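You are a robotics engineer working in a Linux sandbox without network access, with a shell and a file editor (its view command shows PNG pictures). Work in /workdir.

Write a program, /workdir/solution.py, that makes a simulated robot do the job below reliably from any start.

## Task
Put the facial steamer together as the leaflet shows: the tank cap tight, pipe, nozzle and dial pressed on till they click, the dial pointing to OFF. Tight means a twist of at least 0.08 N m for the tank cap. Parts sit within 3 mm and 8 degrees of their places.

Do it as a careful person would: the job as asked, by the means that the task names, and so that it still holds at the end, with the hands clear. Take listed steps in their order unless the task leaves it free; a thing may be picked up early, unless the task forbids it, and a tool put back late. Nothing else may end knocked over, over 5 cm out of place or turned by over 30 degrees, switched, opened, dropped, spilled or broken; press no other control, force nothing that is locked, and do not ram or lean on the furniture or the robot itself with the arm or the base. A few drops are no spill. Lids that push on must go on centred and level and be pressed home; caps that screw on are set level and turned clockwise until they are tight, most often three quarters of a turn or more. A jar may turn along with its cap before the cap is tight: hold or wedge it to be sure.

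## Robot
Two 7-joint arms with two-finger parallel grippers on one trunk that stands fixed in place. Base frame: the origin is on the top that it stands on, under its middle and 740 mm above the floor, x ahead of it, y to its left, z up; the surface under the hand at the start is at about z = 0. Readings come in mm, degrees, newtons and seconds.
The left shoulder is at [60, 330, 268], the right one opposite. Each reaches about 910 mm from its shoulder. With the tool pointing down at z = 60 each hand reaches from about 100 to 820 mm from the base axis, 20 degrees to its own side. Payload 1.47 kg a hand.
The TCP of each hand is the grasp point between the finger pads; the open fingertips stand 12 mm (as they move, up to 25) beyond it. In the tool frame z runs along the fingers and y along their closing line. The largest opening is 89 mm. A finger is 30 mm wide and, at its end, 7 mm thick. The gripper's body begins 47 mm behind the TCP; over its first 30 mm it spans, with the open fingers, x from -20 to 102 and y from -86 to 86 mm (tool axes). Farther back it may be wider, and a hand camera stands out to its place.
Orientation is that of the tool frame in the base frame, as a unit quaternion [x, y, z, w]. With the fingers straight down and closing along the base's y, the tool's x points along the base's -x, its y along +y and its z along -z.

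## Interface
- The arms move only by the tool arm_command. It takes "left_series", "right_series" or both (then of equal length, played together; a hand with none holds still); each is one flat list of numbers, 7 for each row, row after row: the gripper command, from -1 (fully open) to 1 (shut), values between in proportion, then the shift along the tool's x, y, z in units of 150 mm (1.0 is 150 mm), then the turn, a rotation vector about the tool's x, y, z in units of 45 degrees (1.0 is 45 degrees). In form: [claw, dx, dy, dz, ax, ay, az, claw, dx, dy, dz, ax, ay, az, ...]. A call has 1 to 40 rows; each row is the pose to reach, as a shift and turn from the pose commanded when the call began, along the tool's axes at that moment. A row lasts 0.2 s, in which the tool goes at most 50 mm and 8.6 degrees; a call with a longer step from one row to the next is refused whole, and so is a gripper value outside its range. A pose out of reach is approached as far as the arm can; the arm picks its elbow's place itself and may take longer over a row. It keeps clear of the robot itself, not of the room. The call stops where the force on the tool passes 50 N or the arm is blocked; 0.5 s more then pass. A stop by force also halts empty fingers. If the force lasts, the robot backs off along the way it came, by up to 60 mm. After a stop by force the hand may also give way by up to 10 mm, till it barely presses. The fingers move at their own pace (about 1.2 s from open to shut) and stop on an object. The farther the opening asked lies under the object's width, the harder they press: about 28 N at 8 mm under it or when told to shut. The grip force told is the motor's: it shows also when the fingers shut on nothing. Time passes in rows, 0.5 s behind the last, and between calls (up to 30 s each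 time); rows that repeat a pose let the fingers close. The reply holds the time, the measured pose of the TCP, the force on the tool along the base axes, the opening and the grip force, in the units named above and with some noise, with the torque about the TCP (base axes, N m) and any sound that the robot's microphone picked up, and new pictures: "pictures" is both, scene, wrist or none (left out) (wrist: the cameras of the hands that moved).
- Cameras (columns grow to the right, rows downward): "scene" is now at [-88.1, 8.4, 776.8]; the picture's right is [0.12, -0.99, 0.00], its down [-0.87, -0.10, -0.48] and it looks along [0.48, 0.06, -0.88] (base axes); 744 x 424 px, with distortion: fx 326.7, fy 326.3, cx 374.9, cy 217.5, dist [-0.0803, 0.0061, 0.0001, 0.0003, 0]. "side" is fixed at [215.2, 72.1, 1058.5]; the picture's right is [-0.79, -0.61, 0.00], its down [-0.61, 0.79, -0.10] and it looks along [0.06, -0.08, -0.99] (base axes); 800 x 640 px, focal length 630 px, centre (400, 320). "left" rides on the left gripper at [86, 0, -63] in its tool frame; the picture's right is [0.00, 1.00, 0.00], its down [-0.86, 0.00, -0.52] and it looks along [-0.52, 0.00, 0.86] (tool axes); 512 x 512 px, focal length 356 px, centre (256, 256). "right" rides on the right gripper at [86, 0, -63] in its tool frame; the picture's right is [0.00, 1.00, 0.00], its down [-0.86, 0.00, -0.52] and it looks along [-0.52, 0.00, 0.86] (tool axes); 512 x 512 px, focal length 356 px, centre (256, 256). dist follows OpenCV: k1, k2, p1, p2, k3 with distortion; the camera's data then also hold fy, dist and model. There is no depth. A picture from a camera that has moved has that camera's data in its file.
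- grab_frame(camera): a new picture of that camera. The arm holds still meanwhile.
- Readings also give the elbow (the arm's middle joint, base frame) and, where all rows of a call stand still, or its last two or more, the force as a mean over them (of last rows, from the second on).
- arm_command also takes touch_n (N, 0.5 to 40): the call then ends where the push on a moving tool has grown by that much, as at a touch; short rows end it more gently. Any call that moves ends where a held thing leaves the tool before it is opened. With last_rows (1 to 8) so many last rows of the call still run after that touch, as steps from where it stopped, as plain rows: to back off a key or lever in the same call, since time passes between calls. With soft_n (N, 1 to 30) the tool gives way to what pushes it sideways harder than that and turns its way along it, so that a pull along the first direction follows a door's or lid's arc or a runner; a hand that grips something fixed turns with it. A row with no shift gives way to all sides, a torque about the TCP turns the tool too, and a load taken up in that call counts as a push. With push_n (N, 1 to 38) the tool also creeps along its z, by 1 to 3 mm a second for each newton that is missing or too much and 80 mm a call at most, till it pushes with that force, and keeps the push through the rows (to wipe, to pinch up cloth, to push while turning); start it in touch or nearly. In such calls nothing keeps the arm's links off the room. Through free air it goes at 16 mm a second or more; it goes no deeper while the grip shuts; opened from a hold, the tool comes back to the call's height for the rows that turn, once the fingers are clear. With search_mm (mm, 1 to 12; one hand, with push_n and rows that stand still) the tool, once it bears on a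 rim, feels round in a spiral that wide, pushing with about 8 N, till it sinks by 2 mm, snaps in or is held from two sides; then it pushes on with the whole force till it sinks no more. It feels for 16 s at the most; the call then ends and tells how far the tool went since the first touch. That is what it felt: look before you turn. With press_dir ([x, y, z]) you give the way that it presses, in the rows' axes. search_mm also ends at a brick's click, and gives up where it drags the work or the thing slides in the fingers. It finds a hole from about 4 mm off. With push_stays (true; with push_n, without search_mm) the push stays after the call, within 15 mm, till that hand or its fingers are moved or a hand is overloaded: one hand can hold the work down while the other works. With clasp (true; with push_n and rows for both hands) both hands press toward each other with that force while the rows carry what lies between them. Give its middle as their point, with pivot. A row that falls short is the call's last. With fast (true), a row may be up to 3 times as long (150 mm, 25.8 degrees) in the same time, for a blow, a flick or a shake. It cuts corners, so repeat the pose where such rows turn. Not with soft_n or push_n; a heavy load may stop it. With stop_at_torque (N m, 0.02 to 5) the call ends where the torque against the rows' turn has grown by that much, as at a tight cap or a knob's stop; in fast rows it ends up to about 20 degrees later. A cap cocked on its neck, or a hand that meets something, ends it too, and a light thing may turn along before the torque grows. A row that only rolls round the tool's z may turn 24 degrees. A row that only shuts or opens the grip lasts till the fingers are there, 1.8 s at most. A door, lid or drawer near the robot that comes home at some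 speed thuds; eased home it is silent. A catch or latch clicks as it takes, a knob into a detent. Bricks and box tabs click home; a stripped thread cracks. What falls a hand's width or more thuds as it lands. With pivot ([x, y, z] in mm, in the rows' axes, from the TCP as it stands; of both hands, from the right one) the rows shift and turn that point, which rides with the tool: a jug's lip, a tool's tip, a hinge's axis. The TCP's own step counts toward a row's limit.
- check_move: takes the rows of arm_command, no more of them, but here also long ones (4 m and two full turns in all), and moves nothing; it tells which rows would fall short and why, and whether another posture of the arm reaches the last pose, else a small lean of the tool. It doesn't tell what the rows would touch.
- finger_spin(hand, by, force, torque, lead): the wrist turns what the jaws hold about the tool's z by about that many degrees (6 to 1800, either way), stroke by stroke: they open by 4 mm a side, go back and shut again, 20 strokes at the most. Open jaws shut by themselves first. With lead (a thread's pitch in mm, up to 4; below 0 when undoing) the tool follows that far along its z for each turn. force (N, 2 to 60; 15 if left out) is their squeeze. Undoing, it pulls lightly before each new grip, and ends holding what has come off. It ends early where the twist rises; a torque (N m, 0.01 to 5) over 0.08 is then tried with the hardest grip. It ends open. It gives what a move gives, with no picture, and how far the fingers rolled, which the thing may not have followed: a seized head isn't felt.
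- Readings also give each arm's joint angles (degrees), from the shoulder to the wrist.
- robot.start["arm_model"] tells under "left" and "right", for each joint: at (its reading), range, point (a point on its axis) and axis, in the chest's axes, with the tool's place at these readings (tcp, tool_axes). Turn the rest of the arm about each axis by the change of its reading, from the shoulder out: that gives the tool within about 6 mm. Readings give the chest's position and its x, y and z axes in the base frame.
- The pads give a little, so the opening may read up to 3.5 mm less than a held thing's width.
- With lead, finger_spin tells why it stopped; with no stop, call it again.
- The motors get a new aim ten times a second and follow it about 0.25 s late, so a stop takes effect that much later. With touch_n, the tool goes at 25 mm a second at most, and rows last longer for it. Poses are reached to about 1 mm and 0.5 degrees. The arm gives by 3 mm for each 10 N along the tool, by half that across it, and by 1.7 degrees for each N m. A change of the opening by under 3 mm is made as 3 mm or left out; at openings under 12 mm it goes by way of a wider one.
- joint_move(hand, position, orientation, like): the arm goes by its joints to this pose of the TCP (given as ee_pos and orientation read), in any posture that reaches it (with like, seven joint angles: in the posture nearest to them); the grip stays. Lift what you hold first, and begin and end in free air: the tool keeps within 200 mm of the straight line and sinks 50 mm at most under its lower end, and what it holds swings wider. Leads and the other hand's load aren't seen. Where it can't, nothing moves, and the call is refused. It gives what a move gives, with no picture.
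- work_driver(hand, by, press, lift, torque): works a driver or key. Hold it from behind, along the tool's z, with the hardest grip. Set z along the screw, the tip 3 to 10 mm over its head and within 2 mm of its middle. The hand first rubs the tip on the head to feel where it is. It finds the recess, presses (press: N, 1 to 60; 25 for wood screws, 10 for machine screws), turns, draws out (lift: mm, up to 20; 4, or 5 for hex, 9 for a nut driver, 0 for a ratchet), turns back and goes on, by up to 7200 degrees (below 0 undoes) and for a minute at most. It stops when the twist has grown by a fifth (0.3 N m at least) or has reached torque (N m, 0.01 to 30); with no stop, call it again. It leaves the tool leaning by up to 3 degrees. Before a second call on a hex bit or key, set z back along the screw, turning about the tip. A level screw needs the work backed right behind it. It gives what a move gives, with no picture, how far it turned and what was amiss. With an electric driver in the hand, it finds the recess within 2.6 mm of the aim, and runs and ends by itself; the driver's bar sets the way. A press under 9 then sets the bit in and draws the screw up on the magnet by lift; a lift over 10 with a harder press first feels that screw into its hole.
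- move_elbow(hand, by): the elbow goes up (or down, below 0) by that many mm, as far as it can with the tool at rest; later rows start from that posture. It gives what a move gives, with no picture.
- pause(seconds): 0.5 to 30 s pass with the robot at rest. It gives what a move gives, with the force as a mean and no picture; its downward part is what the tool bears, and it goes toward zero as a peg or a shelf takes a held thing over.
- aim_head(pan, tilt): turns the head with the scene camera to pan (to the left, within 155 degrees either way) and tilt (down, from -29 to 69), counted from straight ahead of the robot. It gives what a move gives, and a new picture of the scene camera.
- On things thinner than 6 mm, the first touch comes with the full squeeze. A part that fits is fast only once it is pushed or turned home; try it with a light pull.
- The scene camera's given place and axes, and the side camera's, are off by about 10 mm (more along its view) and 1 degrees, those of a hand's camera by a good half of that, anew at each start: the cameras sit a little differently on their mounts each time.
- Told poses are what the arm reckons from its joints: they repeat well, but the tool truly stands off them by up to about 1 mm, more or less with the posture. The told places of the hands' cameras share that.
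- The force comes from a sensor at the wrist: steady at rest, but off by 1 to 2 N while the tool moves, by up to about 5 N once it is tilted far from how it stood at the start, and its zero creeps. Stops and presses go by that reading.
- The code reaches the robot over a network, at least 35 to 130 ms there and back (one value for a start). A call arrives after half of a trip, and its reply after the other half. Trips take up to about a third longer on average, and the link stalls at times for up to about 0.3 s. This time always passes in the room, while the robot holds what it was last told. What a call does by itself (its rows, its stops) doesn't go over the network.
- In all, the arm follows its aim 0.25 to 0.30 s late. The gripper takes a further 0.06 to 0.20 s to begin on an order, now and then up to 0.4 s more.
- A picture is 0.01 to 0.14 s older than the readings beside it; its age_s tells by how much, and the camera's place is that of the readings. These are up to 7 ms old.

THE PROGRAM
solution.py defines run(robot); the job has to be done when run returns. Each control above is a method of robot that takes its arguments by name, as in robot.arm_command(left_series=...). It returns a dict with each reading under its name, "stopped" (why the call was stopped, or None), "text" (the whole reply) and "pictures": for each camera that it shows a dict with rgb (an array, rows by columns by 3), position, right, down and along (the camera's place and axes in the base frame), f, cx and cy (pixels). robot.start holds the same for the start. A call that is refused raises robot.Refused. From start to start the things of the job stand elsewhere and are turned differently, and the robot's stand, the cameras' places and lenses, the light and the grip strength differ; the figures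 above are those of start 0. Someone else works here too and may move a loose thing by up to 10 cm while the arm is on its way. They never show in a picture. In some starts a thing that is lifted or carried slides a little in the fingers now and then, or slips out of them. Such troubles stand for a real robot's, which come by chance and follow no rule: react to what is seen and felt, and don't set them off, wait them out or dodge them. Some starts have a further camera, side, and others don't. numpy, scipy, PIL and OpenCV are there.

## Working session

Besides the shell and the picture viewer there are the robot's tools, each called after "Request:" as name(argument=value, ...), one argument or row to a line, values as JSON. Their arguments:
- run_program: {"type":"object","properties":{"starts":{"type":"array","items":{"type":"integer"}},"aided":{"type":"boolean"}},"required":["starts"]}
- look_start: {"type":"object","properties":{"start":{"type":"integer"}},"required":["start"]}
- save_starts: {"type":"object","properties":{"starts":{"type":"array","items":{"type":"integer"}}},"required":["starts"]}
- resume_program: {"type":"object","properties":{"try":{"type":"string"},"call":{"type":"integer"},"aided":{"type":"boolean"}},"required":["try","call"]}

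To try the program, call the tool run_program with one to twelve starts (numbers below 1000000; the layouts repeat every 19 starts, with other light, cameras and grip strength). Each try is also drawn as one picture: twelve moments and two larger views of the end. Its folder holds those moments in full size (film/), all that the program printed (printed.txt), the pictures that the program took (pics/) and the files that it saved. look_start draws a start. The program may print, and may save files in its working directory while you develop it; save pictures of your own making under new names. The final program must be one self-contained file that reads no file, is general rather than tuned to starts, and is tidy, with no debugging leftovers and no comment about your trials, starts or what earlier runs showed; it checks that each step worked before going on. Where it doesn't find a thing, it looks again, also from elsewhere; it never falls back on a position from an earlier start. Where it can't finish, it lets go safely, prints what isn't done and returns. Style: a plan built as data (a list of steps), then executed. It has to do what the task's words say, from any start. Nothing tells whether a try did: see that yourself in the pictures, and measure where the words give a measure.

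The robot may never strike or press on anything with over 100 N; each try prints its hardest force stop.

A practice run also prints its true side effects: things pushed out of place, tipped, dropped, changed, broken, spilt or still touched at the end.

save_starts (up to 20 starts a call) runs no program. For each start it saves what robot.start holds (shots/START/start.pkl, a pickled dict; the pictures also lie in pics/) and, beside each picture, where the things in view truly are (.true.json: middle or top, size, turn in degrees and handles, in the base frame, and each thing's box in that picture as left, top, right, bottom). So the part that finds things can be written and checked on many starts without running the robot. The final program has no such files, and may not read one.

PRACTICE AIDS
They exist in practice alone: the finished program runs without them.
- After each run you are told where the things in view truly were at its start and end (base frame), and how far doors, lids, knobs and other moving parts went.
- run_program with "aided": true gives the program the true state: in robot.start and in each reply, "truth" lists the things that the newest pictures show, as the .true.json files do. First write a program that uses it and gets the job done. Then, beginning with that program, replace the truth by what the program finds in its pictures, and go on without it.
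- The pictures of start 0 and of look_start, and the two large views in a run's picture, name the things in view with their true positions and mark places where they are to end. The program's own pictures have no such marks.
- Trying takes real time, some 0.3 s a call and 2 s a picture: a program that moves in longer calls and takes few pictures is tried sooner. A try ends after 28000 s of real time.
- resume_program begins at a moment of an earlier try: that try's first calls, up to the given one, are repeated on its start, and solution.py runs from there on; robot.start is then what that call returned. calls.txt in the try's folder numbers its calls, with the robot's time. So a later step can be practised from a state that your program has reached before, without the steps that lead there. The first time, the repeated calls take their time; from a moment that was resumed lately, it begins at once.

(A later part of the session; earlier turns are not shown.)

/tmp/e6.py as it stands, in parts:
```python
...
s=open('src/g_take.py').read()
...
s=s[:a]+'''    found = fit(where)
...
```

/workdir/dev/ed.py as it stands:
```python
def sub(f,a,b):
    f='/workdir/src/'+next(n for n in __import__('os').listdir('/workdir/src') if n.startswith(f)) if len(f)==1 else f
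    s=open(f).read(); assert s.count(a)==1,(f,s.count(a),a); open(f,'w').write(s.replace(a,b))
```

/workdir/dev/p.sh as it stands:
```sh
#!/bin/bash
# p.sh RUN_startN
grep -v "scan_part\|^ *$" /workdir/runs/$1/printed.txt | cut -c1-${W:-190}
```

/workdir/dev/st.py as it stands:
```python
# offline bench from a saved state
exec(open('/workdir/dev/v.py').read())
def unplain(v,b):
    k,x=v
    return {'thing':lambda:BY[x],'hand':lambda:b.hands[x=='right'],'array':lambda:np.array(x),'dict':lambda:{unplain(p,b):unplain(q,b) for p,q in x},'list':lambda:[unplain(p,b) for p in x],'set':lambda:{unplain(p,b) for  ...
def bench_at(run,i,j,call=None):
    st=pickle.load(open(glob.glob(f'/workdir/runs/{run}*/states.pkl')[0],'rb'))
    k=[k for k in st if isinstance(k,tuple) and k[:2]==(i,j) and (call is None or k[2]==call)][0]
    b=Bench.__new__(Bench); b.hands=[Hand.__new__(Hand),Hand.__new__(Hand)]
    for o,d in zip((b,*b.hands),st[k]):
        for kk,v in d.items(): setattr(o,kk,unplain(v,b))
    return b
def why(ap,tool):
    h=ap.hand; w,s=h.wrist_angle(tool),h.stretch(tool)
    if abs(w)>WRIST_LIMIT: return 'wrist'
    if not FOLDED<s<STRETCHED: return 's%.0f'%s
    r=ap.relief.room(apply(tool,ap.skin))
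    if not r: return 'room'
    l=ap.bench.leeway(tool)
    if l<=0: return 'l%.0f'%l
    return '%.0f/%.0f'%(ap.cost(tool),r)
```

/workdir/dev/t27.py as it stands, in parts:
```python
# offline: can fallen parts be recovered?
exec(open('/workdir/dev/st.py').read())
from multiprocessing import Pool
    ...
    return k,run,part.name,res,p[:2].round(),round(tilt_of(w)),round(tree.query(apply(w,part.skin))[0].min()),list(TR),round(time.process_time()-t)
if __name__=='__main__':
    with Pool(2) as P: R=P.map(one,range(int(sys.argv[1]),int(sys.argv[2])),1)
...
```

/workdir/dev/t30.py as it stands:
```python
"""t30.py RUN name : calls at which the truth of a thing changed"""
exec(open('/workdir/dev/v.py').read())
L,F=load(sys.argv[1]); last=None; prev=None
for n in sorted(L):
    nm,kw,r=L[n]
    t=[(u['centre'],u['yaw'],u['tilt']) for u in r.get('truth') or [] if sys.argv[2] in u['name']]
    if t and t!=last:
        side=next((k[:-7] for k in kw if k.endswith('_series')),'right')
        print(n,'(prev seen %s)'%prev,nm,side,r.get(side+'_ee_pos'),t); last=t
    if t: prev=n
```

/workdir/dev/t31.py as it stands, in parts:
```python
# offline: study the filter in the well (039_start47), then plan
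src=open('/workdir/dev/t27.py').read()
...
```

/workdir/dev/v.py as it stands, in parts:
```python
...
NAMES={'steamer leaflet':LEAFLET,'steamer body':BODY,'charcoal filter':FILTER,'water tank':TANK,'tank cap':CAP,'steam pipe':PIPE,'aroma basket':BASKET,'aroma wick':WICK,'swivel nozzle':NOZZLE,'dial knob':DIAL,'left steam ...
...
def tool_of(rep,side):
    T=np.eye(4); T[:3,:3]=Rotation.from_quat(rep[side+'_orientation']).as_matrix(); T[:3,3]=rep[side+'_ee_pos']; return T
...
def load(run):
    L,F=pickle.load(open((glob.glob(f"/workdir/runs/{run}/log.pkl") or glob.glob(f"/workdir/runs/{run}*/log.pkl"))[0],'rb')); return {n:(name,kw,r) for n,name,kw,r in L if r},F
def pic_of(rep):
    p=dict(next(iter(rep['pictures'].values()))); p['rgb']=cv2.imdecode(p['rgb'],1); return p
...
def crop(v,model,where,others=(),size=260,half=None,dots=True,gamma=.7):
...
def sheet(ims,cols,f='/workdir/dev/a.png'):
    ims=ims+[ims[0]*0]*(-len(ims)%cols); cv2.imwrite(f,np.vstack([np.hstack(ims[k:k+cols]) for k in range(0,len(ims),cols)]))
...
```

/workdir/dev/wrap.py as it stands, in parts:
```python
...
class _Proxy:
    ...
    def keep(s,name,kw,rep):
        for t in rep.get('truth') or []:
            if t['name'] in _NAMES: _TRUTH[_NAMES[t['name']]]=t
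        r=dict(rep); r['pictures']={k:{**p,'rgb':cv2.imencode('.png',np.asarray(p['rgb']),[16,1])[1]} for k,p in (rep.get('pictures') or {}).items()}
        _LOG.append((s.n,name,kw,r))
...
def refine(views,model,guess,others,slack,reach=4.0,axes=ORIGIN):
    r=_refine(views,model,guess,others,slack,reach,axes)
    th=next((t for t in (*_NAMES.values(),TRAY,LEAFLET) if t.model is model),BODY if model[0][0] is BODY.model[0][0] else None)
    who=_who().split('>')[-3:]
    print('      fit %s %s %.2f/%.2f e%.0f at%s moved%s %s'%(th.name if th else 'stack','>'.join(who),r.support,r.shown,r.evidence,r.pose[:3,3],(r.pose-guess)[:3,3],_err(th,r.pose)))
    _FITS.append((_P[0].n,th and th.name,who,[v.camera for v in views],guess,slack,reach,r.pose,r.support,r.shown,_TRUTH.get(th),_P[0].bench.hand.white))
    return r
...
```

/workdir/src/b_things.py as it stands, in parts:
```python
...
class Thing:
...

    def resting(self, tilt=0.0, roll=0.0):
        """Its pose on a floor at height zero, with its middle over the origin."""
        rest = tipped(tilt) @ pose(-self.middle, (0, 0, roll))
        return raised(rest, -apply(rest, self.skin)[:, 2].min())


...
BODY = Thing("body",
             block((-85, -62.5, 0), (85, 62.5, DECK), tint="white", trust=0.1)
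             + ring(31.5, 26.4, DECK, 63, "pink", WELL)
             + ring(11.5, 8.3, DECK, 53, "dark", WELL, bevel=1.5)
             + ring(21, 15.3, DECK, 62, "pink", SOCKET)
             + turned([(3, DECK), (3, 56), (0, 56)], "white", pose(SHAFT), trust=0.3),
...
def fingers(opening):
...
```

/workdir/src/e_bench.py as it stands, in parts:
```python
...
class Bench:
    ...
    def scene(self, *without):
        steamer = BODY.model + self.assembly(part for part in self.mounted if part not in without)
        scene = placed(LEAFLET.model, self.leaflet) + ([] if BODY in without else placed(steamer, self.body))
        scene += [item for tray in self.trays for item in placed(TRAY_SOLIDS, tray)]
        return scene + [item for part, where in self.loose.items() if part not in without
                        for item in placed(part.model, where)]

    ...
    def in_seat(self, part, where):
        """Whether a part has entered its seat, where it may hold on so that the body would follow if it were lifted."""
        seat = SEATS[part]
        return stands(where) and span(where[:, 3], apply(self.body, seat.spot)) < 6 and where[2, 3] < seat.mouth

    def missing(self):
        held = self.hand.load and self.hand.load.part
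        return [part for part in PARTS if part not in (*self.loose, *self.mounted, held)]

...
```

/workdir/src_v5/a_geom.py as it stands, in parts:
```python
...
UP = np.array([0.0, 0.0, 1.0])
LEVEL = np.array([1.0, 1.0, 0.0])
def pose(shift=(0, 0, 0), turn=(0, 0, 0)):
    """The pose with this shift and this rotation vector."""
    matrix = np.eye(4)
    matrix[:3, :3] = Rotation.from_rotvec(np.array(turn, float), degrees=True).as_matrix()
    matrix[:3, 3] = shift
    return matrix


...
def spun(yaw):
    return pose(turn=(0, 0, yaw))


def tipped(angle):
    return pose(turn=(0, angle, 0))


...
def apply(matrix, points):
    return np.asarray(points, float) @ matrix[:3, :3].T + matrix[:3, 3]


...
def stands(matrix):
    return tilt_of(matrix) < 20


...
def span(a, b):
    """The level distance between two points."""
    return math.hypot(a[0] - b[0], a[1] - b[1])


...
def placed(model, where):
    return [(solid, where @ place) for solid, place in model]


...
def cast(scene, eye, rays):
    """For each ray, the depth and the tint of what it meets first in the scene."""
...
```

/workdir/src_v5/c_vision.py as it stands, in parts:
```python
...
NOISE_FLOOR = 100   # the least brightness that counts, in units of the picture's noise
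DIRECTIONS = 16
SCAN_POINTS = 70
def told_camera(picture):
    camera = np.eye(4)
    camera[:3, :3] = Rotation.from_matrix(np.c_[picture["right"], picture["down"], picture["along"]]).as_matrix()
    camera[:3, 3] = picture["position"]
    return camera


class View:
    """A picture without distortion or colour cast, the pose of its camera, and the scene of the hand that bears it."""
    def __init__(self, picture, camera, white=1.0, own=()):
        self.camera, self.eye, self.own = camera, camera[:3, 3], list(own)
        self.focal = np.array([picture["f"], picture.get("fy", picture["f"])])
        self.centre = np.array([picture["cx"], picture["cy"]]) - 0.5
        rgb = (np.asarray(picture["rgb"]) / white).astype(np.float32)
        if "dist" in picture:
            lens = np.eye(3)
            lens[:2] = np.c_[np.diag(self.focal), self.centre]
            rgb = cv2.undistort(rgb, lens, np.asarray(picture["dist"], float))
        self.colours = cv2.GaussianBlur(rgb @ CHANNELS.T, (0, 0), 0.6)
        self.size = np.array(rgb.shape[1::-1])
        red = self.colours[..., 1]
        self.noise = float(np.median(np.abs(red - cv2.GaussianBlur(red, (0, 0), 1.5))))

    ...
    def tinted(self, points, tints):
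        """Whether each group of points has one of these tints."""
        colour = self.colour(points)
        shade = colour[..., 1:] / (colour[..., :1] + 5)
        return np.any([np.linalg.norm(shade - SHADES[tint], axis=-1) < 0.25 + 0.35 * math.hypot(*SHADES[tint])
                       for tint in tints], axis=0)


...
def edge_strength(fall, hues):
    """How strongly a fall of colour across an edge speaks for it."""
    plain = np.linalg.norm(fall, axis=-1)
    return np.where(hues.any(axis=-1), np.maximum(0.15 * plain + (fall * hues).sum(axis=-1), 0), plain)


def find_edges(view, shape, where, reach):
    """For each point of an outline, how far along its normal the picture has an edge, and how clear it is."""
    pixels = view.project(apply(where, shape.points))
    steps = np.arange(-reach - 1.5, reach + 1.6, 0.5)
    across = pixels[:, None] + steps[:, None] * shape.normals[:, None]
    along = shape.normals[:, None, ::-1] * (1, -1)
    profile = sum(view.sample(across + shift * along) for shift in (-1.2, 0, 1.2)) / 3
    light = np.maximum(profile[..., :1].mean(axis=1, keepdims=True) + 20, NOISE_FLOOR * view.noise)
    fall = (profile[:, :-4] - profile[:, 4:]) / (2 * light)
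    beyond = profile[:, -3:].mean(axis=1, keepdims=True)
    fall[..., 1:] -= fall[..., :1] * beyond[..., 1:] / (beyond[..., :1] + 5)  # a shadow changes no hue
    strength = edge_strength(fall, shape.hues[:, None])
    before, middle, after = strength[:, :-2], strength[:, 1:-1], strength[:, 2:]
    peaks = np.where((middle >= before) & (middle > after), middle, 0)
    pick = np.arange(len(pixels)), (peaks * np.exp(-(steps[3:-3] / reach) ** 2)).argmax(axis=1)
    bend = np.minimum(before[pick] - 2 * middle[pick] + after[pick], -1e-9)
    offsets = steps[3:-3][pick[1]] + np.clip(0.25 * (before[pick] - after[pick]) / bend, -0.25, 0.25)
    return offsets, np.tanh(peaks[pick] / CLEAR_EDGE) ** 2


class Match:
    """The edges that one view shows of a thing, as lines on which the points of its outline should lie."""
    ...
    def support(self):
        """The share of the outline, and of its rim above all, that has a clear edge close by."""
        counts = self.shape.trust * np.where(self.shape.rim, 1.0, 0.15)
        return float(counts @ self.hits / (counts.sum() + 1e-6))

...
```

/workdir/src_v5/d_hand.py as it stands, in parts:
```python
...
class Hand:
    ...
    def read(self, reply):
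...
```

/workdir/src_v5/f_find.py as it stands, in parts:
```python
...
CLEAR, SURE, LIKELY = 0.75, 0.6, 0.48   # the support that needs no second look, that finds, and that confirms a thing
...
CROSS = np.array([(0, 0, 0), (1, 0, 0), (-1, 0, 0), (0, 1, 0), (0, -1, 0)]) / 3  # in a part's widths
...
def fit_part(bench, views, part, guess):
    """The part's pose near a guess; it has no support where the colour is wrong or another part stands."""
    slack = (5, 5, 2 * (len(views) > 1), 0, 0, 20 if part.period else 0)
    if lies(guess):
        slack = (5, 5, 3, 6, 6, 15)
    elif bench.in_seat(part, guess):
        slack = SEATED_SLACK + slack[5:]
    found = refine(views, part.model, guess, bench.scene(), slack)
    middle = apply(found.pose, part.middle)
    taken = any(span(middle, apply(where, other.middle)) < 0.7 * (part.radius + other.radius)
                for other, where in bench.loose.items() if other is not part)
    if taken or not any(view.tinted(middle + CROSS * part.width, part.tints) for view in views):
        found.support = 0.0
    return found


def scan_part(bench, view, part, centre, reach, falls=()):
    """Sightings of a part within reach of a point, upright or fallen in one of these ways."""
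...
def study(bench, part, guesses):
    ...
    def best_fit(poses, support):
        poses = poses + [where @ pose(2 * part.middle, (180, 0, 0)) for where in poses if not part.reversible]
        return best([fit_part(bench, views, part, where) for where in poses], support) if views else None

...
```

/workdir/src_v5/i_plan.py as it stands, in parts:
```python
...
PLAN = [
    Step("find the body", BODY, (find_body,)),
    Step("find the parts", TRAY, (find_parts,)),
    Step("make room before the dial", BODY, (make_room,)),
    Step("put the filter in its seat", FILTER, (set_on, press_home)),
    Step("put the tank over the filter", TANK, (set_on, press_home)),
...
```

```bash
cd /workdir && W=190 dev/p.sh 040_start48 | awk '/^20[6-9] /{f=1} f' | grep -v "fit body" | head -36 | cut -c1-190; echo ......; W=170 dev/p.sh 040_start52 | awk '/INJECT drop cap/{f=1} f' | grep -v "overlook>\|LOOK" | head -42 | tail -30
```

```text
208 t321 r set_on>take>hunt>study>overlook>fly>move [ 10.6  96.2 269.5] yaw-115 j7 24 F[ 0.1  0.1 -0.1] T[0.0, 0.01, 0.0] w69.9  
209 LOOK r set_on>take>hunt>study>overlook>look [ 10.6  96.2 269.5]
      fit filter study>best_fit>fit_part 0.44/1.00 e6 at[-13.6  16.5   8.1] moved[-0.3  4.  -0.9] mid err[-298.5  192.1  -53.5] TILT5/84
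      fit filter study>best_fit>fit_part 0.41/1.00 e-1 at[-44.1  16.5   8.6] moved[-1.1  3.7 -0.9] mid err[-299.2  191.1  -55.6] TILT5/94
      fit filter study>best_fit>fit_part 0.71/1.00 e38 at[-28.9 -10.5   9.5] moved[0.8 1.3 1.9] mid err[-313.9  164.4  -52.9] TILT5/87
      fit filter study>best_fit>fit_part 0.70/1.00 e36 at[-28.6 -10.1  10.3] moved[0.6 1.2 1.9] mid err[-313.6  164.8  -52.2] TILT5/88
      fit filter study>best_fit>fit_part 0.71/1.00 e37 at[-57.9  -9.9  12.2] moved[1.3 1.6 2.8] mid err[-312.9  165.8  -50.5] TILT5/88
      fit filter study>best_fit>fit_part 0.67/1.00 e27 at[-21.   -2.7   7.2] moved[-0.4  0.1  0.2] mid err[-304.   165.   -57.3] TILT5/95
      fit filter hunt>study>fit_part 0.70/1.00 e36 at[-28.2  -9.1  11.8] moved[0.7 1.4 2.3] mid err[-313.2  165.5  -51. ] TILT5/89
!! TROUBLE no hand can take the filter
Trying to put the filter in its seat: no hand can take the filter.
210 pause {'seconds': 3}
RESULT filter FAIL (np.str_('lower'), 129) ([-43, 21, 63], 5) calls 97 [(188, 'no hand can take the filter'), (209, 'no hand can take the filter')]
== step 6.0 set_on pipe (call 210, cpu 128)
      truth [252.0, -613.0, 54.0] -85.0 0 [4.0, 104.0]
217 t348 r set_on>take>rearrange>study>overlook>fly>move [ 437.4 -383.3  258.7] yaw-245 j7 58 F[ 0.2  0.4 -0.1] T[-0.05, 0.04, 0.0] w69.9  
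218 t350 r set_on>take>rearrange>study>overlook>fly>move [ 209.1 -653.8  253.5] yaw44 j7 81 F[ 0.2  0.2 -0.1] T[-0.03, 0.03, 0.0] w69.9  
219 LOOK r set_on>take>rearrange>study>overlook>look [ 209.5 -653.8  253.5]
221 t355 r set_on>take>rearrange>study>overlook>fly>move [ 284.1 -662.5  253. ] yaw-236 j7 8 F[ 0.1  0.2 -0.2] T[-0.02, 0.01, -0.01] w69.9  
222 LOOK r set_on>take>rearrange>study>overlook>look [ 284.2 -662.5  253. ]
224 t359 r set_on>take>rearrange>study>overlook>fly>move [ 304.7 -589.8  253.7] yaw-156 j7 -54 F[-0.1 -0.1 -0.2] T[0.02, -0.02, -0.01] w69.9  
225 t361 r set_on>take>rearrange>study>overlook>fly>move>raise_elbow [ 305.2 -589.6  253.7] yaw-156 j7 -67 F[-0.4  0.2 -0.3] T[-0.02, -0.07, 0.0] w69.9  
226 LOOK r set_on>take>rearrange>study>overlook>look [ 305.2 -589.7  254. ]
      fit pipe study>best_fit>fit_part 0.87/1.00 e228 at[ 252.  -613.1    3.8] moved[ 0.2  0.1 -0.2] err[-0.  -0.1 -0.2]
      fit pipe study>best_fit>fit_part 0.46/1.00 e93 at[ 251.9 -613.1  102.5] moved[ 0.1  0.  -1.5] err[-0.1 -0.1 98.5]
      fit pipe rearrange>study>fit_part 0.87/1.00 e228 at[ 252.  -613.1    3.8] moved[ 0. -0.  0.] err[-0.  -0.1 -0.2]
!! TROUBLE no hand can take the pipe
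Trying to click the pipe into its socket: no hand can take the pipe.
227 pause {'seconds': 3}
== step 6.0 set_on pipe (call 227, cpu 137)
      truth [252.0, -613.0, 54.0] -85.0 0 [4.0, 104.0]
   PICK pipe right polar [-55.9 342.  115.7  -4.1  -0.   -0.   -0. ] stretch 282 leeway 58 tilt 0->0 purchase 0 room 13.0 cpu 138
230 t370 r set_on>take>pick>come_over>fly>move [ 251.9 -613.3  159. ] yaw-240 j7 5 F[-0.4  0.  -0.6] T[0.01, -0.06, 0.0] w42.8  
231 LOOK r set_on>take>pick>come_over>look [ 252.  -613.4  159.2]
      fit nozzle track_round>track>fit_part 0.93/0.66 e38 at[ 245.  -528.1    4. ] moved[0.1 0.3 0. ] err[-0.2  0.1  0. ] -0.6
      fit pipe track_round>track>fit_part 0.90/1.00 e117 at[ 251.8 -612.8    3.8] moved[-0.1  0.2  0. ] err[-0.2  0.2 -0.2]
......
      fit cap take>hunt>fit_part 0.88/1.00 e37 at[323.3  66.9 138.1] moved[ 1.9 -1.8 -3.9] err[ 1.3 -2.1  2.1]
448 pause {'seconds': 0.5}
      fit cap study>best_fit>fit_part 0.68/0.74 e62 at[338.8 -15.6  45.3] moved[-0.2  0.6  0.3] err[ 16.8 -84.6 -90.7]
      fit cap study>best_fit>fit_part 0.40/0.67 e-14 at[348.4 -18.2  42.8] moved[-0.   1.4 -2.2] err[ 26.4 -87.2 -93.2]
      fit cap study>best_fit>fit_part 0.66/0.45 e44 at[338.8 -15.4  60.9] moved[-0.1  0.8 -1.1] err[ 16.8 -84.4 -75.1]
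      fit cap study>best_fit>fit_part 0.39/0.69 e-17 at[348.  -19.   59.6] moved[-0.4  0.7 -2.4] err[ 26.  -88.  -76.4]
      fit cap study>best_fit>fit_part 0.65/0.87 e50 at[342.4 -15.7  61.3] moved[-0.2  0.1 -0.7] err[ 20.4 -84.7 -74.7]
      fit cap study>best_fit>fit_part 0.62/0.89 e36 at[342.5 -15.7  45.7] moved[ 0.3 -0.3  0.7] err[ 20.5 -84.7 -90.3]
      fit cap study>best_fit>fit_part 0.45/0.84 e4 at[345.4 -21.6  63.8] moved[ 0.4 -0.5  1.3] err[ 23.4 -90.6 -72.2]
      fit cap study>best_fit>fit_part 0.81/0.36 e49 at[338.7 -15.6  44.8] moved[ 0.2 -0.  -0.2] err[ 16.7 -84.6 -91.2]
      fit cap study>best_fit>fit_part 0.63/0.89 e39 at[342.4 -15.8  45.7] moved[-0.1  0.   0.7] err[ 20.4 -84.8 -90.3]
      fit cap study>best_fit>fit_part 0.64/0.87 e52 at[342.4 -15.7  61.2] moved[ 0.2 -0.2 -0.8] err[ 20.4 -84.7 -74.8]
      fit cap study>best_fit>fit_part 0.48/0.83 e9 at[334.7  -9.2  60.9] moved[ 0.7 -0.9  0.8] err[ 12.7 -78.2 -75.1]
      fit cap study>best_fit>fit_part 0.66/0.46 e45 at[338.8 -15.4  60.9] moved[ 0.3  0.2 -1.1] err[ 16.8 -84.4 -75.1]
      fit cap hunt>study>fit_part 0.68/0.74 e61 at[338.8 -15.6  45.3] moved[ 0.  0. -0.] err[ 16.8 -84.6 -90.7]
463 t777 r set_on>take>choose_grip>hands_for>use>park>move [337.8 -14.8 294.8] yaw-52 j7 -82 F[ 0.3  0.  -0.5] T[0.0, 0.04, -0.02] w70.4  
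464 t781 r set_on>take>choose_grip>hands_for>use>park>move [ 375.8 -377.   295.3] yaw-189 j7 3 F[ 0.3  0.2 -0.4] T[-0.04, 0.05, -0.02] w40.5  
465 pause {'seconds': 0.5}
   PICK cap left polar [-51.1 444.   75.4   6.1  -0.    0.   -0. ] stretch 372 leeway 50 tilt 0->0 purchase 10 room 13.0 cpu 96
468 t786 l set_on>take>pick>come_over>fly>move [337.6 -15.4 206.6] yaw-225 j7 5 F[-0.5 -0.2 -0.7] T[0.02, -0.09, -0.02] w49.1  
      fit wick track_round>track>fit_part 0.00/0.00 e0 at[ 343. -200.    4.] moved[0. 0. 0.] err[-0. -0.  0.]
      fit cap track_round>track>fit_part 0.84/0.73 e30 at[338.8 -16.2  45.3] moved[ 0.  -0.6  0. ] err[ 16.8 -85.2 -90.7]
470 t788 l set_on>take>pick>come_over>lower>move [339.1 -16.2 206.5] yaw-225 j7 5 F[-0.5 -0.1 -0.6] T[0.0, -0.09, -0.02] w49.1  
471 t793 l set_on>take>pick>come_over>lower>feel [338.6 -16.5 102.9] yaw-225 j7 8 F[-0.9 -0.2 -0.5] T[0.02, -0.16, -0.01] w49.1  
      fit wick track_round>track>fit_part 0.00/0.00 e0 at[ 343. -200.    4.] moved[0. 0. 0.] err[-0. -0.  0.]
      fit cap track_round>track>fit_part 0.76/0.70 e33 at[338.4 -15.9  45.3] moved[-0.5  0.3  0. ] err[ 16.4 -84.9 -90.7]
473 t796 l set_on>take>pick>lower>feel [338.8 -16.   75.3] yaw-225 j7 10 F[-0.6  0.1 -0.7] T[-0.02, -0.11, -0.02] w49.1  
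474 t798 l set_on>take>pick>set_opening [338.8 -16.   75.4] yaw-225 j7 10 F[-0.6 -0.  -0.4] T[0.16, -0.31, 0.19] w42.0  
475 t800 l set_on>take>pick>let_go>set_opening [338.8 -16.   75.4] yaw-225 j7 10 F[-0.5 -0.1 -0.5] T[0.01, -0.08, -0.01] w51.7  
!! TROUBLE the fingers did not close on the cap
```

```bash
cd /workdir && grep -v "^ *$" runs/040_start48/printed.txt | awk '/INJECT drop filter/{f=1} /^16[0-9] /{f=0} f' | grep -v "overlook>fly\|overlook>lower" | cut -c1-150 | head -50; sed -n '/^class Turned/,/^def turned/p' src/a_geom.py
```

```text
!! INJECT drop filter lower at [ 270.5 -176.8   66.8]
130 t180 r set_on>bring>lower>feel [ 270.4 -176.9  111.9] yaw-140 j7 -9 F[-0.2  0.  -0.1] T[-0.01, -0.04, 0.0] w5.7  
131 t182 r set_on>bring>lower>feel>let_go>set_opening [ 270.4 -176.9  111.8] yaw-140 j7 -9 F[-0.2  0.1 -0.1] T[0.03, -0.01, 0.0] w14.5  
!! TROUBLE the filter left the fingers
Trying to put the filter in its seat: the filter left the fingers.
132 t183 r back_off>rise>move [ 270.8 -176.9  158.8] yaw-140 j7 -9 F[ 0.2 -0.2 -0.2] T[0.03, 0.03, -0.02] w14.5  
133 pause {'seconds': 3}
== step 3.0 set_on filter (call 133, cpu 50)
      truth [270.0, -175.0, 63.0] 176.0 5 [47.0, 79.0]
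136 LOOK r set_on>take>hunt>overlook>look [ 361.  -111.3  294.7]
      fit filter hunt>scan_part>fit_part 0.38/0.89 e1 at[ 286.  -165.4   53. ] moved[ 1.7 -0.6  0. ] mid err[16.   9.6  5. ] TILT5/0
      fit filter hunt>scan_part>fit_part 0.58/0.89 e3 at[ 286.8 -168.8   53. ] moved[1. 2. 0.] mid err[16.8  6.2  5. ] TILT5/0
      fit filter hunt>scan_part>fit_part 0.42/0.79 e-0 at[ 241.7 -244.2   45. ] moved[2.4 0.1 0. ] mid err[-28.3 -69.2  -3. ] TILT5/0
      fit filter hunt>scan_part>fit_part 0.64/0.65 e7 at[ 226.9 -249.4   54. ] moved[2.9 3.5 1. ] mid err[-33.7 -85.8  -6.4] TILT5/80
      fit filter hunt>scan_part>fit_part 0.00/0.00 e0 at[ 200.5 -275.5    8. ] moved[0. 0. 0.] mid err[ -66.4 -115.2  -55. ] TILT5/89
      fit filter hunt>scan_part>fit_part 0.00/0.00 e0 at[ 214.5 -304.4    8. ] moved[0. 0. 0.] mid err[ -64.3 -117.3  -55. ] TILT5/89
      fit filter take>hunt>fit_part 0.55/0.83 e5 at[ 270.3 -176.4   44.9] moved[-0.   0.1 -0.1] mid err[-0.2 -0.6 -3.1] TILT5/3
      fit filter take>hunt>fit_part 0.51/0.89 e3 at[ 270.3 -176.2   48.8] moved[ 0.   0.3 -0.2] mid err[ 0.2 -0.1  0.8] TILT5/4
      fit filter take>hunt>fit_part 0.50/1.00 e1 at[ 267.5 -176.7   53. ] moved[-2.8 -0.2  0. ] mid err[-2.5 -1.7  5. ] TILT5/0
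141 LOOK r set_on>take>hunt>study>overlook>look [ 267.1 -172.2  150.4]
146 LOOK r set_on>take>hunt>study>overlook>look [ 266.9 -177.4  150.4]
152 LOOK r set_on>take>hunt>study>overlook>look [ 271.5 -178.4  150.1]
      fit filter study>best_fit>fit_part 0.44/0.90 e20 at[ 270.2 -176.6   48.5] moved[-0.1 -0.4 -0.3] mid err[-0.3 -0.3  0.5] TILT5/5
      fit filter study>best_fit>fit_part 0.29/1.00 e-38 at[ 267.8 -175.8   55.3] moved[0.3 0.9 2.3] mid err[-2.2 -0.8  7.3] TILT5/0
      fit filter study>scan_part>fit_part 0.25/1.00 e-8 at[ 281.6 -184.5   53. ] moved[ 0.8 -0.4  0. ] mid err[11.6 -9.5  5. ] TILT5/0
      fit filter study>scan_part>fit_part 0.40/1.00 e3 at[ 271.5 -177.7   53. ] moved[-0.3 -1.1  0. ] mid err[ 1.5 -2.7  5. ] TILT5/0
      fit filter study>scan_part>fit_part 0.42/0.91 e-1 at[ 284.7 -188.4   53. ] moved[-0.6  0.2  0. ] mid err[ 14.7 -13.4   5. ] TILT5/0
      fit filter study>scan_part>fit_part 0.42/1.00 e5 at[ 253.2 -183.8   58.2] moved[-0.  -0.9 -2.8] mid err[-2.  -6.5 -4.7] TILT5/89
      fit filter study>scan_part>fit_part 0.54/0.94 e14 at[ 280.  -175.1   56.6] moved[-0.3  1.6 -4.4] mid err[-4.  -5.3 -4.7] TILT5/83
      fit filter study>scan_part>fit_part 0.56/1.00 e9 at[ 256.5 -164.8   66.9] moved[ 1.6 -4.   5.9] mid err[-1.6  1.2  3.4] TILT5/91
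      fit filter study>scan_part>fit_part 0.46/1.00 e6 at[ 270.8 -174.4   53. ] moved[-1.  -0.9  0. ] mid err[0.8 0.6 5. ] TILT5/0
      fit filter study>scan_part>fit_part 0.41/1.00 e-4 at[ 278.  -171.2   53. ] moved[ 0.3 -0.6  0. ] mid err[8.  3.8 5. ] TILT5/0
      fit filter study>scan_part>fit_part 0.37/1.00 e-1 at[ 284.8 -171.    53. ] moved[ 1.1 -0.5  0. ] mid err[14.8  4.   5. ] TILT5/0
      fit filter study>scan_part>fit_part 0.42/0.81 e3 at[ 274.2 -180.9   59.7] moved[ 0.2  0.  -1.3] mid err[12.8  6.4 -2.6] TILT5/87
      fit filter study>scan_part>fit_part 0.40/1.00 e-1 at[ 283.7 -178.1   64.8] moved[2.3 0.7 3.8] mid err[2.5 6.8 0.1] TILT5/96
      fit filter study>scan_part>fit_part 0.44/0.75 e2 at[ 286.8 -153.5   59. ] moved[-0.  -0.5 -2. ] mid err[10.4  7.9 -4.2] TILT5/90
      fit filter study>scan_part>fit_part 0.47/1.00 e5 at[ 267.6 -169.1   53. ] moved[0.4 0.  0. ] mid err[-2.4  5.9  5. ] TILT5/0
      fit filter study>scan_part>fit_part 0.50/1.00 e4 at[ 289.9 -140.9   45. ] moved[-2.8  1.1  0. ] mid err[19.9 34.1 -3. ] TILT5/0
      fit filter study>scan_part>fit_part 0.44/1.00 e-0 at[ 269.4 -174.5   53. ] moved[-0.8  0.6  0. ] mid err[-0.6  0.5  5. ] TILT5/0
      fit filter study>scan_part>fit_part 0.47/1.00 e7 at[ 273.1 -162.8   62.3] moved[0.4 0.6 1.3] mid err[-9.7  4.3 -0.3] TILT5/88
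      fit filter study>scan_part>fit_part 0.48/1.00 e7 at[ 247.8 -179.2   62.6] moved[-1.  -0.8  1.6] mid err[-9.7  4.  -0.9] TILT5/91
      fit filter study>scan_part>fit_part 0.44/1.00 e4 at[ 258.8 -168.    66.3] moved[-1.3  1.2  5.3] mid err[ 2.7 12.4  4.6] TILT5/85
      fit filter study>best_fit>fit_part 0.33/1.00 e-11 at[ 279.5 -175.    55.5] moved[-0.5  0.2 -1.1] mid err[-4.4 -5.1 -5.5] TILT5/82
      fit filter study>best_fit>fit_part 0.31/1.00 e-36 at[ 257.4 -164.2   67. ] moved[0.9 0.6 0.1] mid err[-1.2  1.1  3.9] TILT5/90
      fit filter study>best_fit>fit_part 0.30/1.00 e-29 at[ 289.5 -140.6   45.9] moved[-0.4  0.4  0.9] mid err[19.5 34.4 -2.1] TILT5/0
156 LOOK r set_on>take>hunt>overlook>look [ 437.3 -133.9  293.9]
      fit filter hunt>scan_part>fit_part 0.46/1.00 e0 at[ 271.4 -175.2   53. ] moved[-1.3 -1.3  0. ] mid err[ 1.4 -0.2  5. ] TILT5/0
      fit filter hunt>scan_part>fit_part 0.62/0.63 e5 at[ 498.6 -116.1    0. ] moved[-0.5  0.8  0. ] mid err[228.6  58.9 -48. ] TILT5/0
      fit filter hunt>scan_part>fit_part 0.52/0.89 e3 at[ 287.  -169.4   53. ] moved[-2.1  1.5  0. ] mid err[17.   5.6  5. ] TILT5/0
      fit filter hunt>scan_part>fit_part 0.56/0.68 e4 at[ 240.1 -275.    55.8] moved[-4.1 -2.   2.8] mid err[-37.3 -87.   -8.7] TILT5/95
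class Turned:
    """A solid of revolution about its z axis, from a list of (radius, height) corners.

    trust tells how well its edges in a picture agree with these measures; a smooth one shows only its silhouette.
    """

    def __init__(self, corners, tint, trust=1.0, smooth=False):
        self.corners, self.tint, self.trust, self.smooth = np.array(corners, float), tint, trust, smooth

    def hit(self, eye, rays):
        """For each ray, the depth of the first face that it meets."""
        (r0, z0), (r1, z1) = self.corners[:-1].T, self.corners[1:].T
        flat = z0 == z1
        rise = np.where(flat, 1.0, z1 - z0)
        slope = (r1 - r0) / rise
        dx, dy, dz = (rays[:, [k]] for k in range(3))
        start, growth = r0 + slope * (eye[2] - z0), slope * dz
        a = dx * dx + dy * dy - growth * growth
        b = eye[0] * dx + eye[1] * dy - start * growth
        c = eye[0] ** 2 + eye[1] ** 2 - start * start
        with np.errstate(invalid="ignore", divide="ignore"):
            root = np.sqrt(b * b - a * c)
            depth = np.full(a.shape, np.inf)
            for t in ((-b - root) / a, (-b + root) / a):
                share = (eye[2] + t * dz - z0) / rise
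                depth = np.where((share >= 0) & (share <= 1) & (t > 0) & (t < depth), t, depth)
            t = (z0 - eye[2]) / dz
            radius = np.hypot(eye[0] + t * dx, eye[1] + t * dy)
            on_ring = (radius >= np.minimum(r0, r1)) & (radius <= np.maximum(r0, r1)) & (t > 0)
        return np.where(flat, np.where(on_ring, t, np.inf), depth).min(axis=1)

    def lines(self, eye, spacing):
        """Points and directions along the rims and along the flanks as seen from the eye."""
        pieces = [circle(radius, height, spacing) for radius, height in self.corners if radius > 0]
        for (r0, z0), (r1, z1) in zip(self.corners, self.corners[1:]):
            if z0 == z1:
                continue
            cosine = (r0 + (r1 - r0) / (z1 - z0) * (eye[2] - z0)) / max(math.hypot(*eye[:2]), 1e-6)
            if abs(cosine) < 1:
                for sign in (-1, 1):
                    out = heading(bearing(eye) + sign * math.degrees(math.acos(cosine)))
                    pieces.append(segment(out * r0 + UP * z0, out * r1 + UP * z1, spacing))
        return map(np.vstack, zip(*pieces))

    def skin(self, spacing):
        """Points spread over the faces."""
        profile = [segment(a, b, spacing)[0] for a, b in zip(self.corners, self.corners[1:])]
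        return np.vstack([circle(*corner, spacing)[0] for corner in np.vstack([self.corners, *profile])])


class Box:
    """A block between two opposite corners."""
    smooth = False

    def __init__(self, low, high, tint="", trust=0.0):
        self.low, self.high = np.minimum(low, high).astype(float), np.maximum(low, high).astype(float)
        self.tint, self.trust = tint, trust

    def hit(self, eye, rays):
        with np.errstate(invalid="ignore", divide="ignore"):
            t0, t1 = (self.low - eye) / rays, (self.high - eye) / rays
        near, far = np.minimum(t0, t1).max(axis=1), np.maximum(t0, t1).min(axis=1)
        return np.where((near <= far) & (near > 0), near, np.inf)

    def lines(self, eye, spacing):
        corners = [np.where(np.array([k & 1, k & 2, k & 4]) > 0, self.high, self.low) for k in range(8)]
        pieces = [segment(corners[k], corners[k | bit], spacing)
                  for k in range(8) for bit in (1, 2, 4) if not k & bit]
        return map(np.vstack, zip(*pieces))

    def skin(self, spacing):
        axes = [np.linspace(a, b, math.ceil((b - a) / spacing) + 1) for a, b in zip(self.low, self.high)]
        points = np.stack(np.meshgrid(*axes), axis=-1).reshape(-1, 3)
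        return points[((points == self.low) | (points == self.high)).any(axis=1)]

    def contains(self, points):
        return self.outside(points) < 0

    def outside(self, points):
        """How far each point is beyond the face that it is farthest beyond; below zero inside."""
        return np.maximum(self.low - points, points - self.high).max(axis=1)


def turned(corners, tint, place=ORIGIN, **looks):
```

```bash
cd /workdir
sed -n '/^def cast/,/^class Relief/p' src/a_geom.py; python - <<'E'
exec(open('dev/ed.py').read())
sub('e','''    def missing(self):''','''    def occupied(self, part, where):
        """Whether something else is known to be where a part would be at this pose."""
        middle = apply(where, part.middle)
        others = [(apply(place, other.middle), 0.7 * (part.radius + other.radius))
                  for other, place in self.loose.items() if other is not part]
        others += [(foot, 65) for foot in (np.zeros(3), *(hand.base for hand in self.hands))]
        eye = middle + UP * 1000
        buried = cast(placed(BODY.model, self.body), eye, apply(where, part.skin) - eye)[0] < 0.998
        return (any(span(middle, spot) < radius for spot, radius in others) or self.in_seat(part, part.upended(where))
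                or (buried.mean() > 0.1 and not self.in_seat(part, where)))

    def missing(self):''')
sub('b','''    def resting(self''','''    def upended(self, where):
        return where @ pose(2 * self.middle, (180, 0, 0))

    def resting(self''')
sub('f','''    middle = apply(found.pose, part.middle)
    taken = any(span(middle, apply(where, other.middle)) < 0.7 * (part.radius + other.radius)
                for other, where in bench.loose.items() if other is not part)
    if taken or not any(view.tinted(middle + CROSS * part.width, part.tints) for view in views):
''','''    cross = apply(found.pose, part.middle) + CROSS * part.width
    if bench.occupied(part, found.pose) or not any(view.tinted(cross, part.tints) for view in views):
''')
sub('f','''it has no support where the colour is wrong or another part stands."""''','''it has no support where the colour is wrong or something else stands."""''')
sub('f','''[where @ pose(2 * part.middle, (180, 0, 0)) for where in poses if not part.reversible]''','''[part.upended(where) for where in poses if not part.reversible]''')
E
cat > dev/t32.py <<'E'
"""offline: replay hunt views + studies for fallen parts. t32.py RUN part dropcall"""
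exec(open('/workdir/dev/st.py').read())
def views_of(run):
    L,F=load(run); txt=open(glob.glob(f'/workdir/runs/{run}/printed.txt')[0]).read().splitlines()
    looks=[(int(l.split()[0]),l.split()[2],l.split()[3]) for l in txt if ' LOOK ' in l]
    return L,looks
def mk(L,b,n):
    r=L[n][2]; side=next(iter(r['pictures'])); h=b.hands[side=='right']; p=pic_of(r); w=told_camera(p); T=tool_of(r,side); w[:3,3]=T[:3,3]
    return View(p,w@h.mount,h.white,placed(fingers(r[side+'_width']),T))
def case(run,step,call):
    """bench, first hunt view, the three study views nearest the truth, truth"""
    L,looks=views_of(run); b=bench_at(run,step,0,call); part=PLAN[step].part
    looks=[l for l in looks if l[0]>call]
    t=next(u for n in sorted(L) if n>call for u in L[n][2].get('truth') or [] if NAMES.get(u['name']) is part)
    c=np.array(t['centre']); H=[n for n,s,w in looks if w.endswith('hunt>overlook>look')][:3]
    S=[n for n,s,w in looks if w.endswith('study>overlook>look') and span(np.array(L[n][2][('left' if s=='l' else 'right')+'_ee_pos']),c)<90][:3]
    return b,part,[mk(L,b,n) for n in H],[mk(L,b,n) for n in S],t
def truefit(b,part,VS,t):
    c=np.array(t['centre'])
    S=[refine(VS,part.model,pose(c)@spun(y)@tipped(t['tilt'])@pose(-part.middle),b.scene(),(1,1,1,3,3,10)) for y in range(0,360,15)]
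    return max(S,key=lambda s:s.evidence)
CASES=[('039_start47',3,126),('040_start44',3,None),('040_start48',3,133)]
def second(run,step):
    st=pickle.load(open(f'/workdir/runs/{run}/states.pkl','rb')); return [k[2] for k in st if isinstance(k,tuple) and k[:2]==(step,0)][1]
if __name__=='__main__':
    ims=[]
    for run,step,call in CASES:
        b,part,H,VS,t=case(run,step,second(run,step)); s=truefit(b,part,VS,t)
        print(run,t['centre'],t['tilt'],'true %.2f e%.0f'%(s.support,s.evidence),[round(Match(v,part.model,s.pose,b.scene()).support(),2) for v in H[:1]+VS])
        ims+=[crop(v,part.model,s.pose,b.scene(),size=280) for v in H[:1]+VS]
    sheet(ims,4)
E
python dev/t32.py
```

```text
def cast(scene, eye, rays):
    """For each ray, the depth and the tint of what it meets first in the scene."""
    depth, tint = np.full(len(rays), np.inf), np.full(len(rays), "", dtype="U8")
    for solid, where in scene:
        back = inverse(where)
        found = solid.hit(apply(back, eye), rays @ back[:3, :3].T)
        nearer = found < depth
        depth[nearer], tint[nearer] = found[nearer], solid.tint
    return depth, tint


class Relief:
039_start47 [234.0, -165.0, 61.0] 90 true 0.46 e33 [0.65, 0.41, 0.55, 0.43]
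040_start44 [355.0, 43.0, 60.0] 76 true 0.50 e13 [0.49, 0.52, 0.49, 0.47]
040_start48 [270.0, -175.0, 63.0] 5 true 0.49 e34 [0.48, 0.44, 0.51, 0.52]
```

View /workdir/dev/a.png

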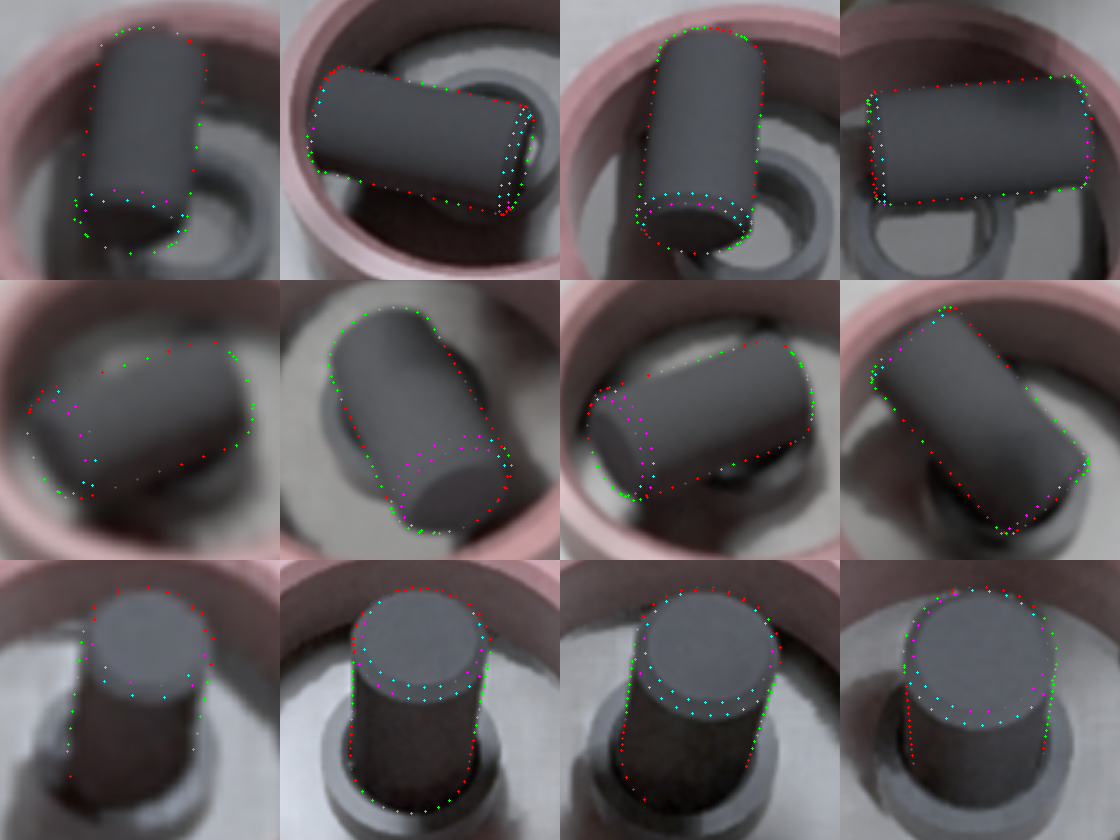

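```bash
cd /workdir && cp src/c_vision.py /tmp/c_old.py && python - <<'E'
exec(open('dev/ed.py').read())
sub('c','''        self.noise = float(''','''        self.shade = SHADE * float(np.median(self.colours[..., 0]))
        self.noise = float(''')
sub('c','''DIRECTIONS = 16''','''SHADE = 0.7         # of the picture's usual brightness; below it, a dark thing may be lighter than what is round it
DIRECTIONS = 16''')
sub('c','''    strength = edge_strength(fall, shape.hues[:, None])
''','''    hues = shape.hues[:, None].copy()
    hues[..., 0] *= profile[..., 0].max(axis=1, keepdims=True) > view.shade
    strength = edge_strength(fall, hues)
''')
E
cat > dev/t33.py <<'E'
exec(open('/workdir/dev/t32.py').read().split("if __name__")[0])
C=[(run,*case(run,step,second(run,step))) for run,step,call in CASES]
for run,b,part,H,VS,t in C:
    for v in H+VS: v.med=np.median(v.colours[...,0])
    print(run,[round(v.med) for v in VS])
    for k in (0,.5,.7,.9,9):
        for v in H+VS: v.shade=k*v.med
        s=truefit(b,part,VS,t); c=np.array(t['centre'])
        G=[q for v in VS for q in scan_part(b,v,part,c*LEVEL,45,part.falls) if q.support>LIKELY]
        G=[fit_part(b,VS,part,q.pose) for q in G]; good=lambda q: np.linalg.norm(apply(q.pose,part.middle)-c)<2.5
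        f=lambda Q: '%.2f/%.0f'%max([(q.support,q.evidence) for q in Q],default=(0,0),key=lambda x:x[1])
        HH=scan_part(b,H[0],part,c*LEVEL,220,part.falls)
        print('  ',k,'true %.2f e%.0f'%(s.support,s.evidence),'scan good',sum(map(good,G)),f(filter(good,G)),'bad',f(q for q in G if not good(q)),'hunt',[(round(q.support,2),round(span(apply(q.pose,part.middle),c))) for q in HH if q.support>LIKELY])
E
python dev/t33.py
```

```text
039_start47 [73, 80, 75]
   0 true 0.46 e33 scan good 0 0.00/0 bad 0.41/-4 hunt [(0.53, 199), (0.69, 20), (0.69, 19)]
   0.5 true 0.55 e52 scan good 0 0.00/0 bad 0.39/3 hunt [(0.53, 199), (0.69, 20), (0.69, 19)]
   0.7 true 0.76 e97 scan good 0 0.00/0 bad 0.00/6 hunt [(0.53, 199), (0.66, 19), (0.69, 19)]
   0.9 true 0.79 e104 scan good 0 0.00/0 bad 0.00/6 hunt [(0.53, 199), (0.61, 19), (0.69, 19)]
   9 true 0.82 e109 scan good 0 0.00/0 bad 0.50/16 hunt [(0.58, 199), (0.67, 19), (0.63, 19)]
040_start44 [85, 56, 80]
   0 true 0.50 e13 scan good 0 0.00/0 bad 0.35/-9 hunt [(0.53, 16), (0.52, 5)]
   0.5 true 0.60 e34 scan good 0 0.00/0 bad 0.38/-8 hunt [(0.57, 15), (0.54, 5)]
   0.7 true 0.66 e45 scan good 0 0.00/0 bad 0.40/-2 hunt [(0.48, 12), (0.61, 5)]
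   0.9 true 0.71 e55 scan good 1 0.39/-8 bad 0.42/-0 hunt [(0.62, 4)]
   9 true 0.78 e69 scan good 0 0.00/0 bad 0.50/18 hunt [(0.56, 3)]
040_start48 [97, 81, 95]
   0 true 0.49 e34 scan good 0 0.00/0 bad 0.36/-15 hunt [(0.53, 3)]
   0.5 true 0.54 e45 scan good 0 0.00/0 bad 0.51/25 hunt [(0.54, 3)]
   0.7 true 0.70 e71 scan good 0 0.00/0 bad 0.52/28 hunt [(0.58, 3)]
   0.9 true 0.80 e86 scan good 0 0.00/0 bad 0.54/29 hunt [(0.55, 3)]
   9 true 0.81 e87 scan good 0 0.00/0 bad 0.54/29 hunt [(0.69, 3)]
```

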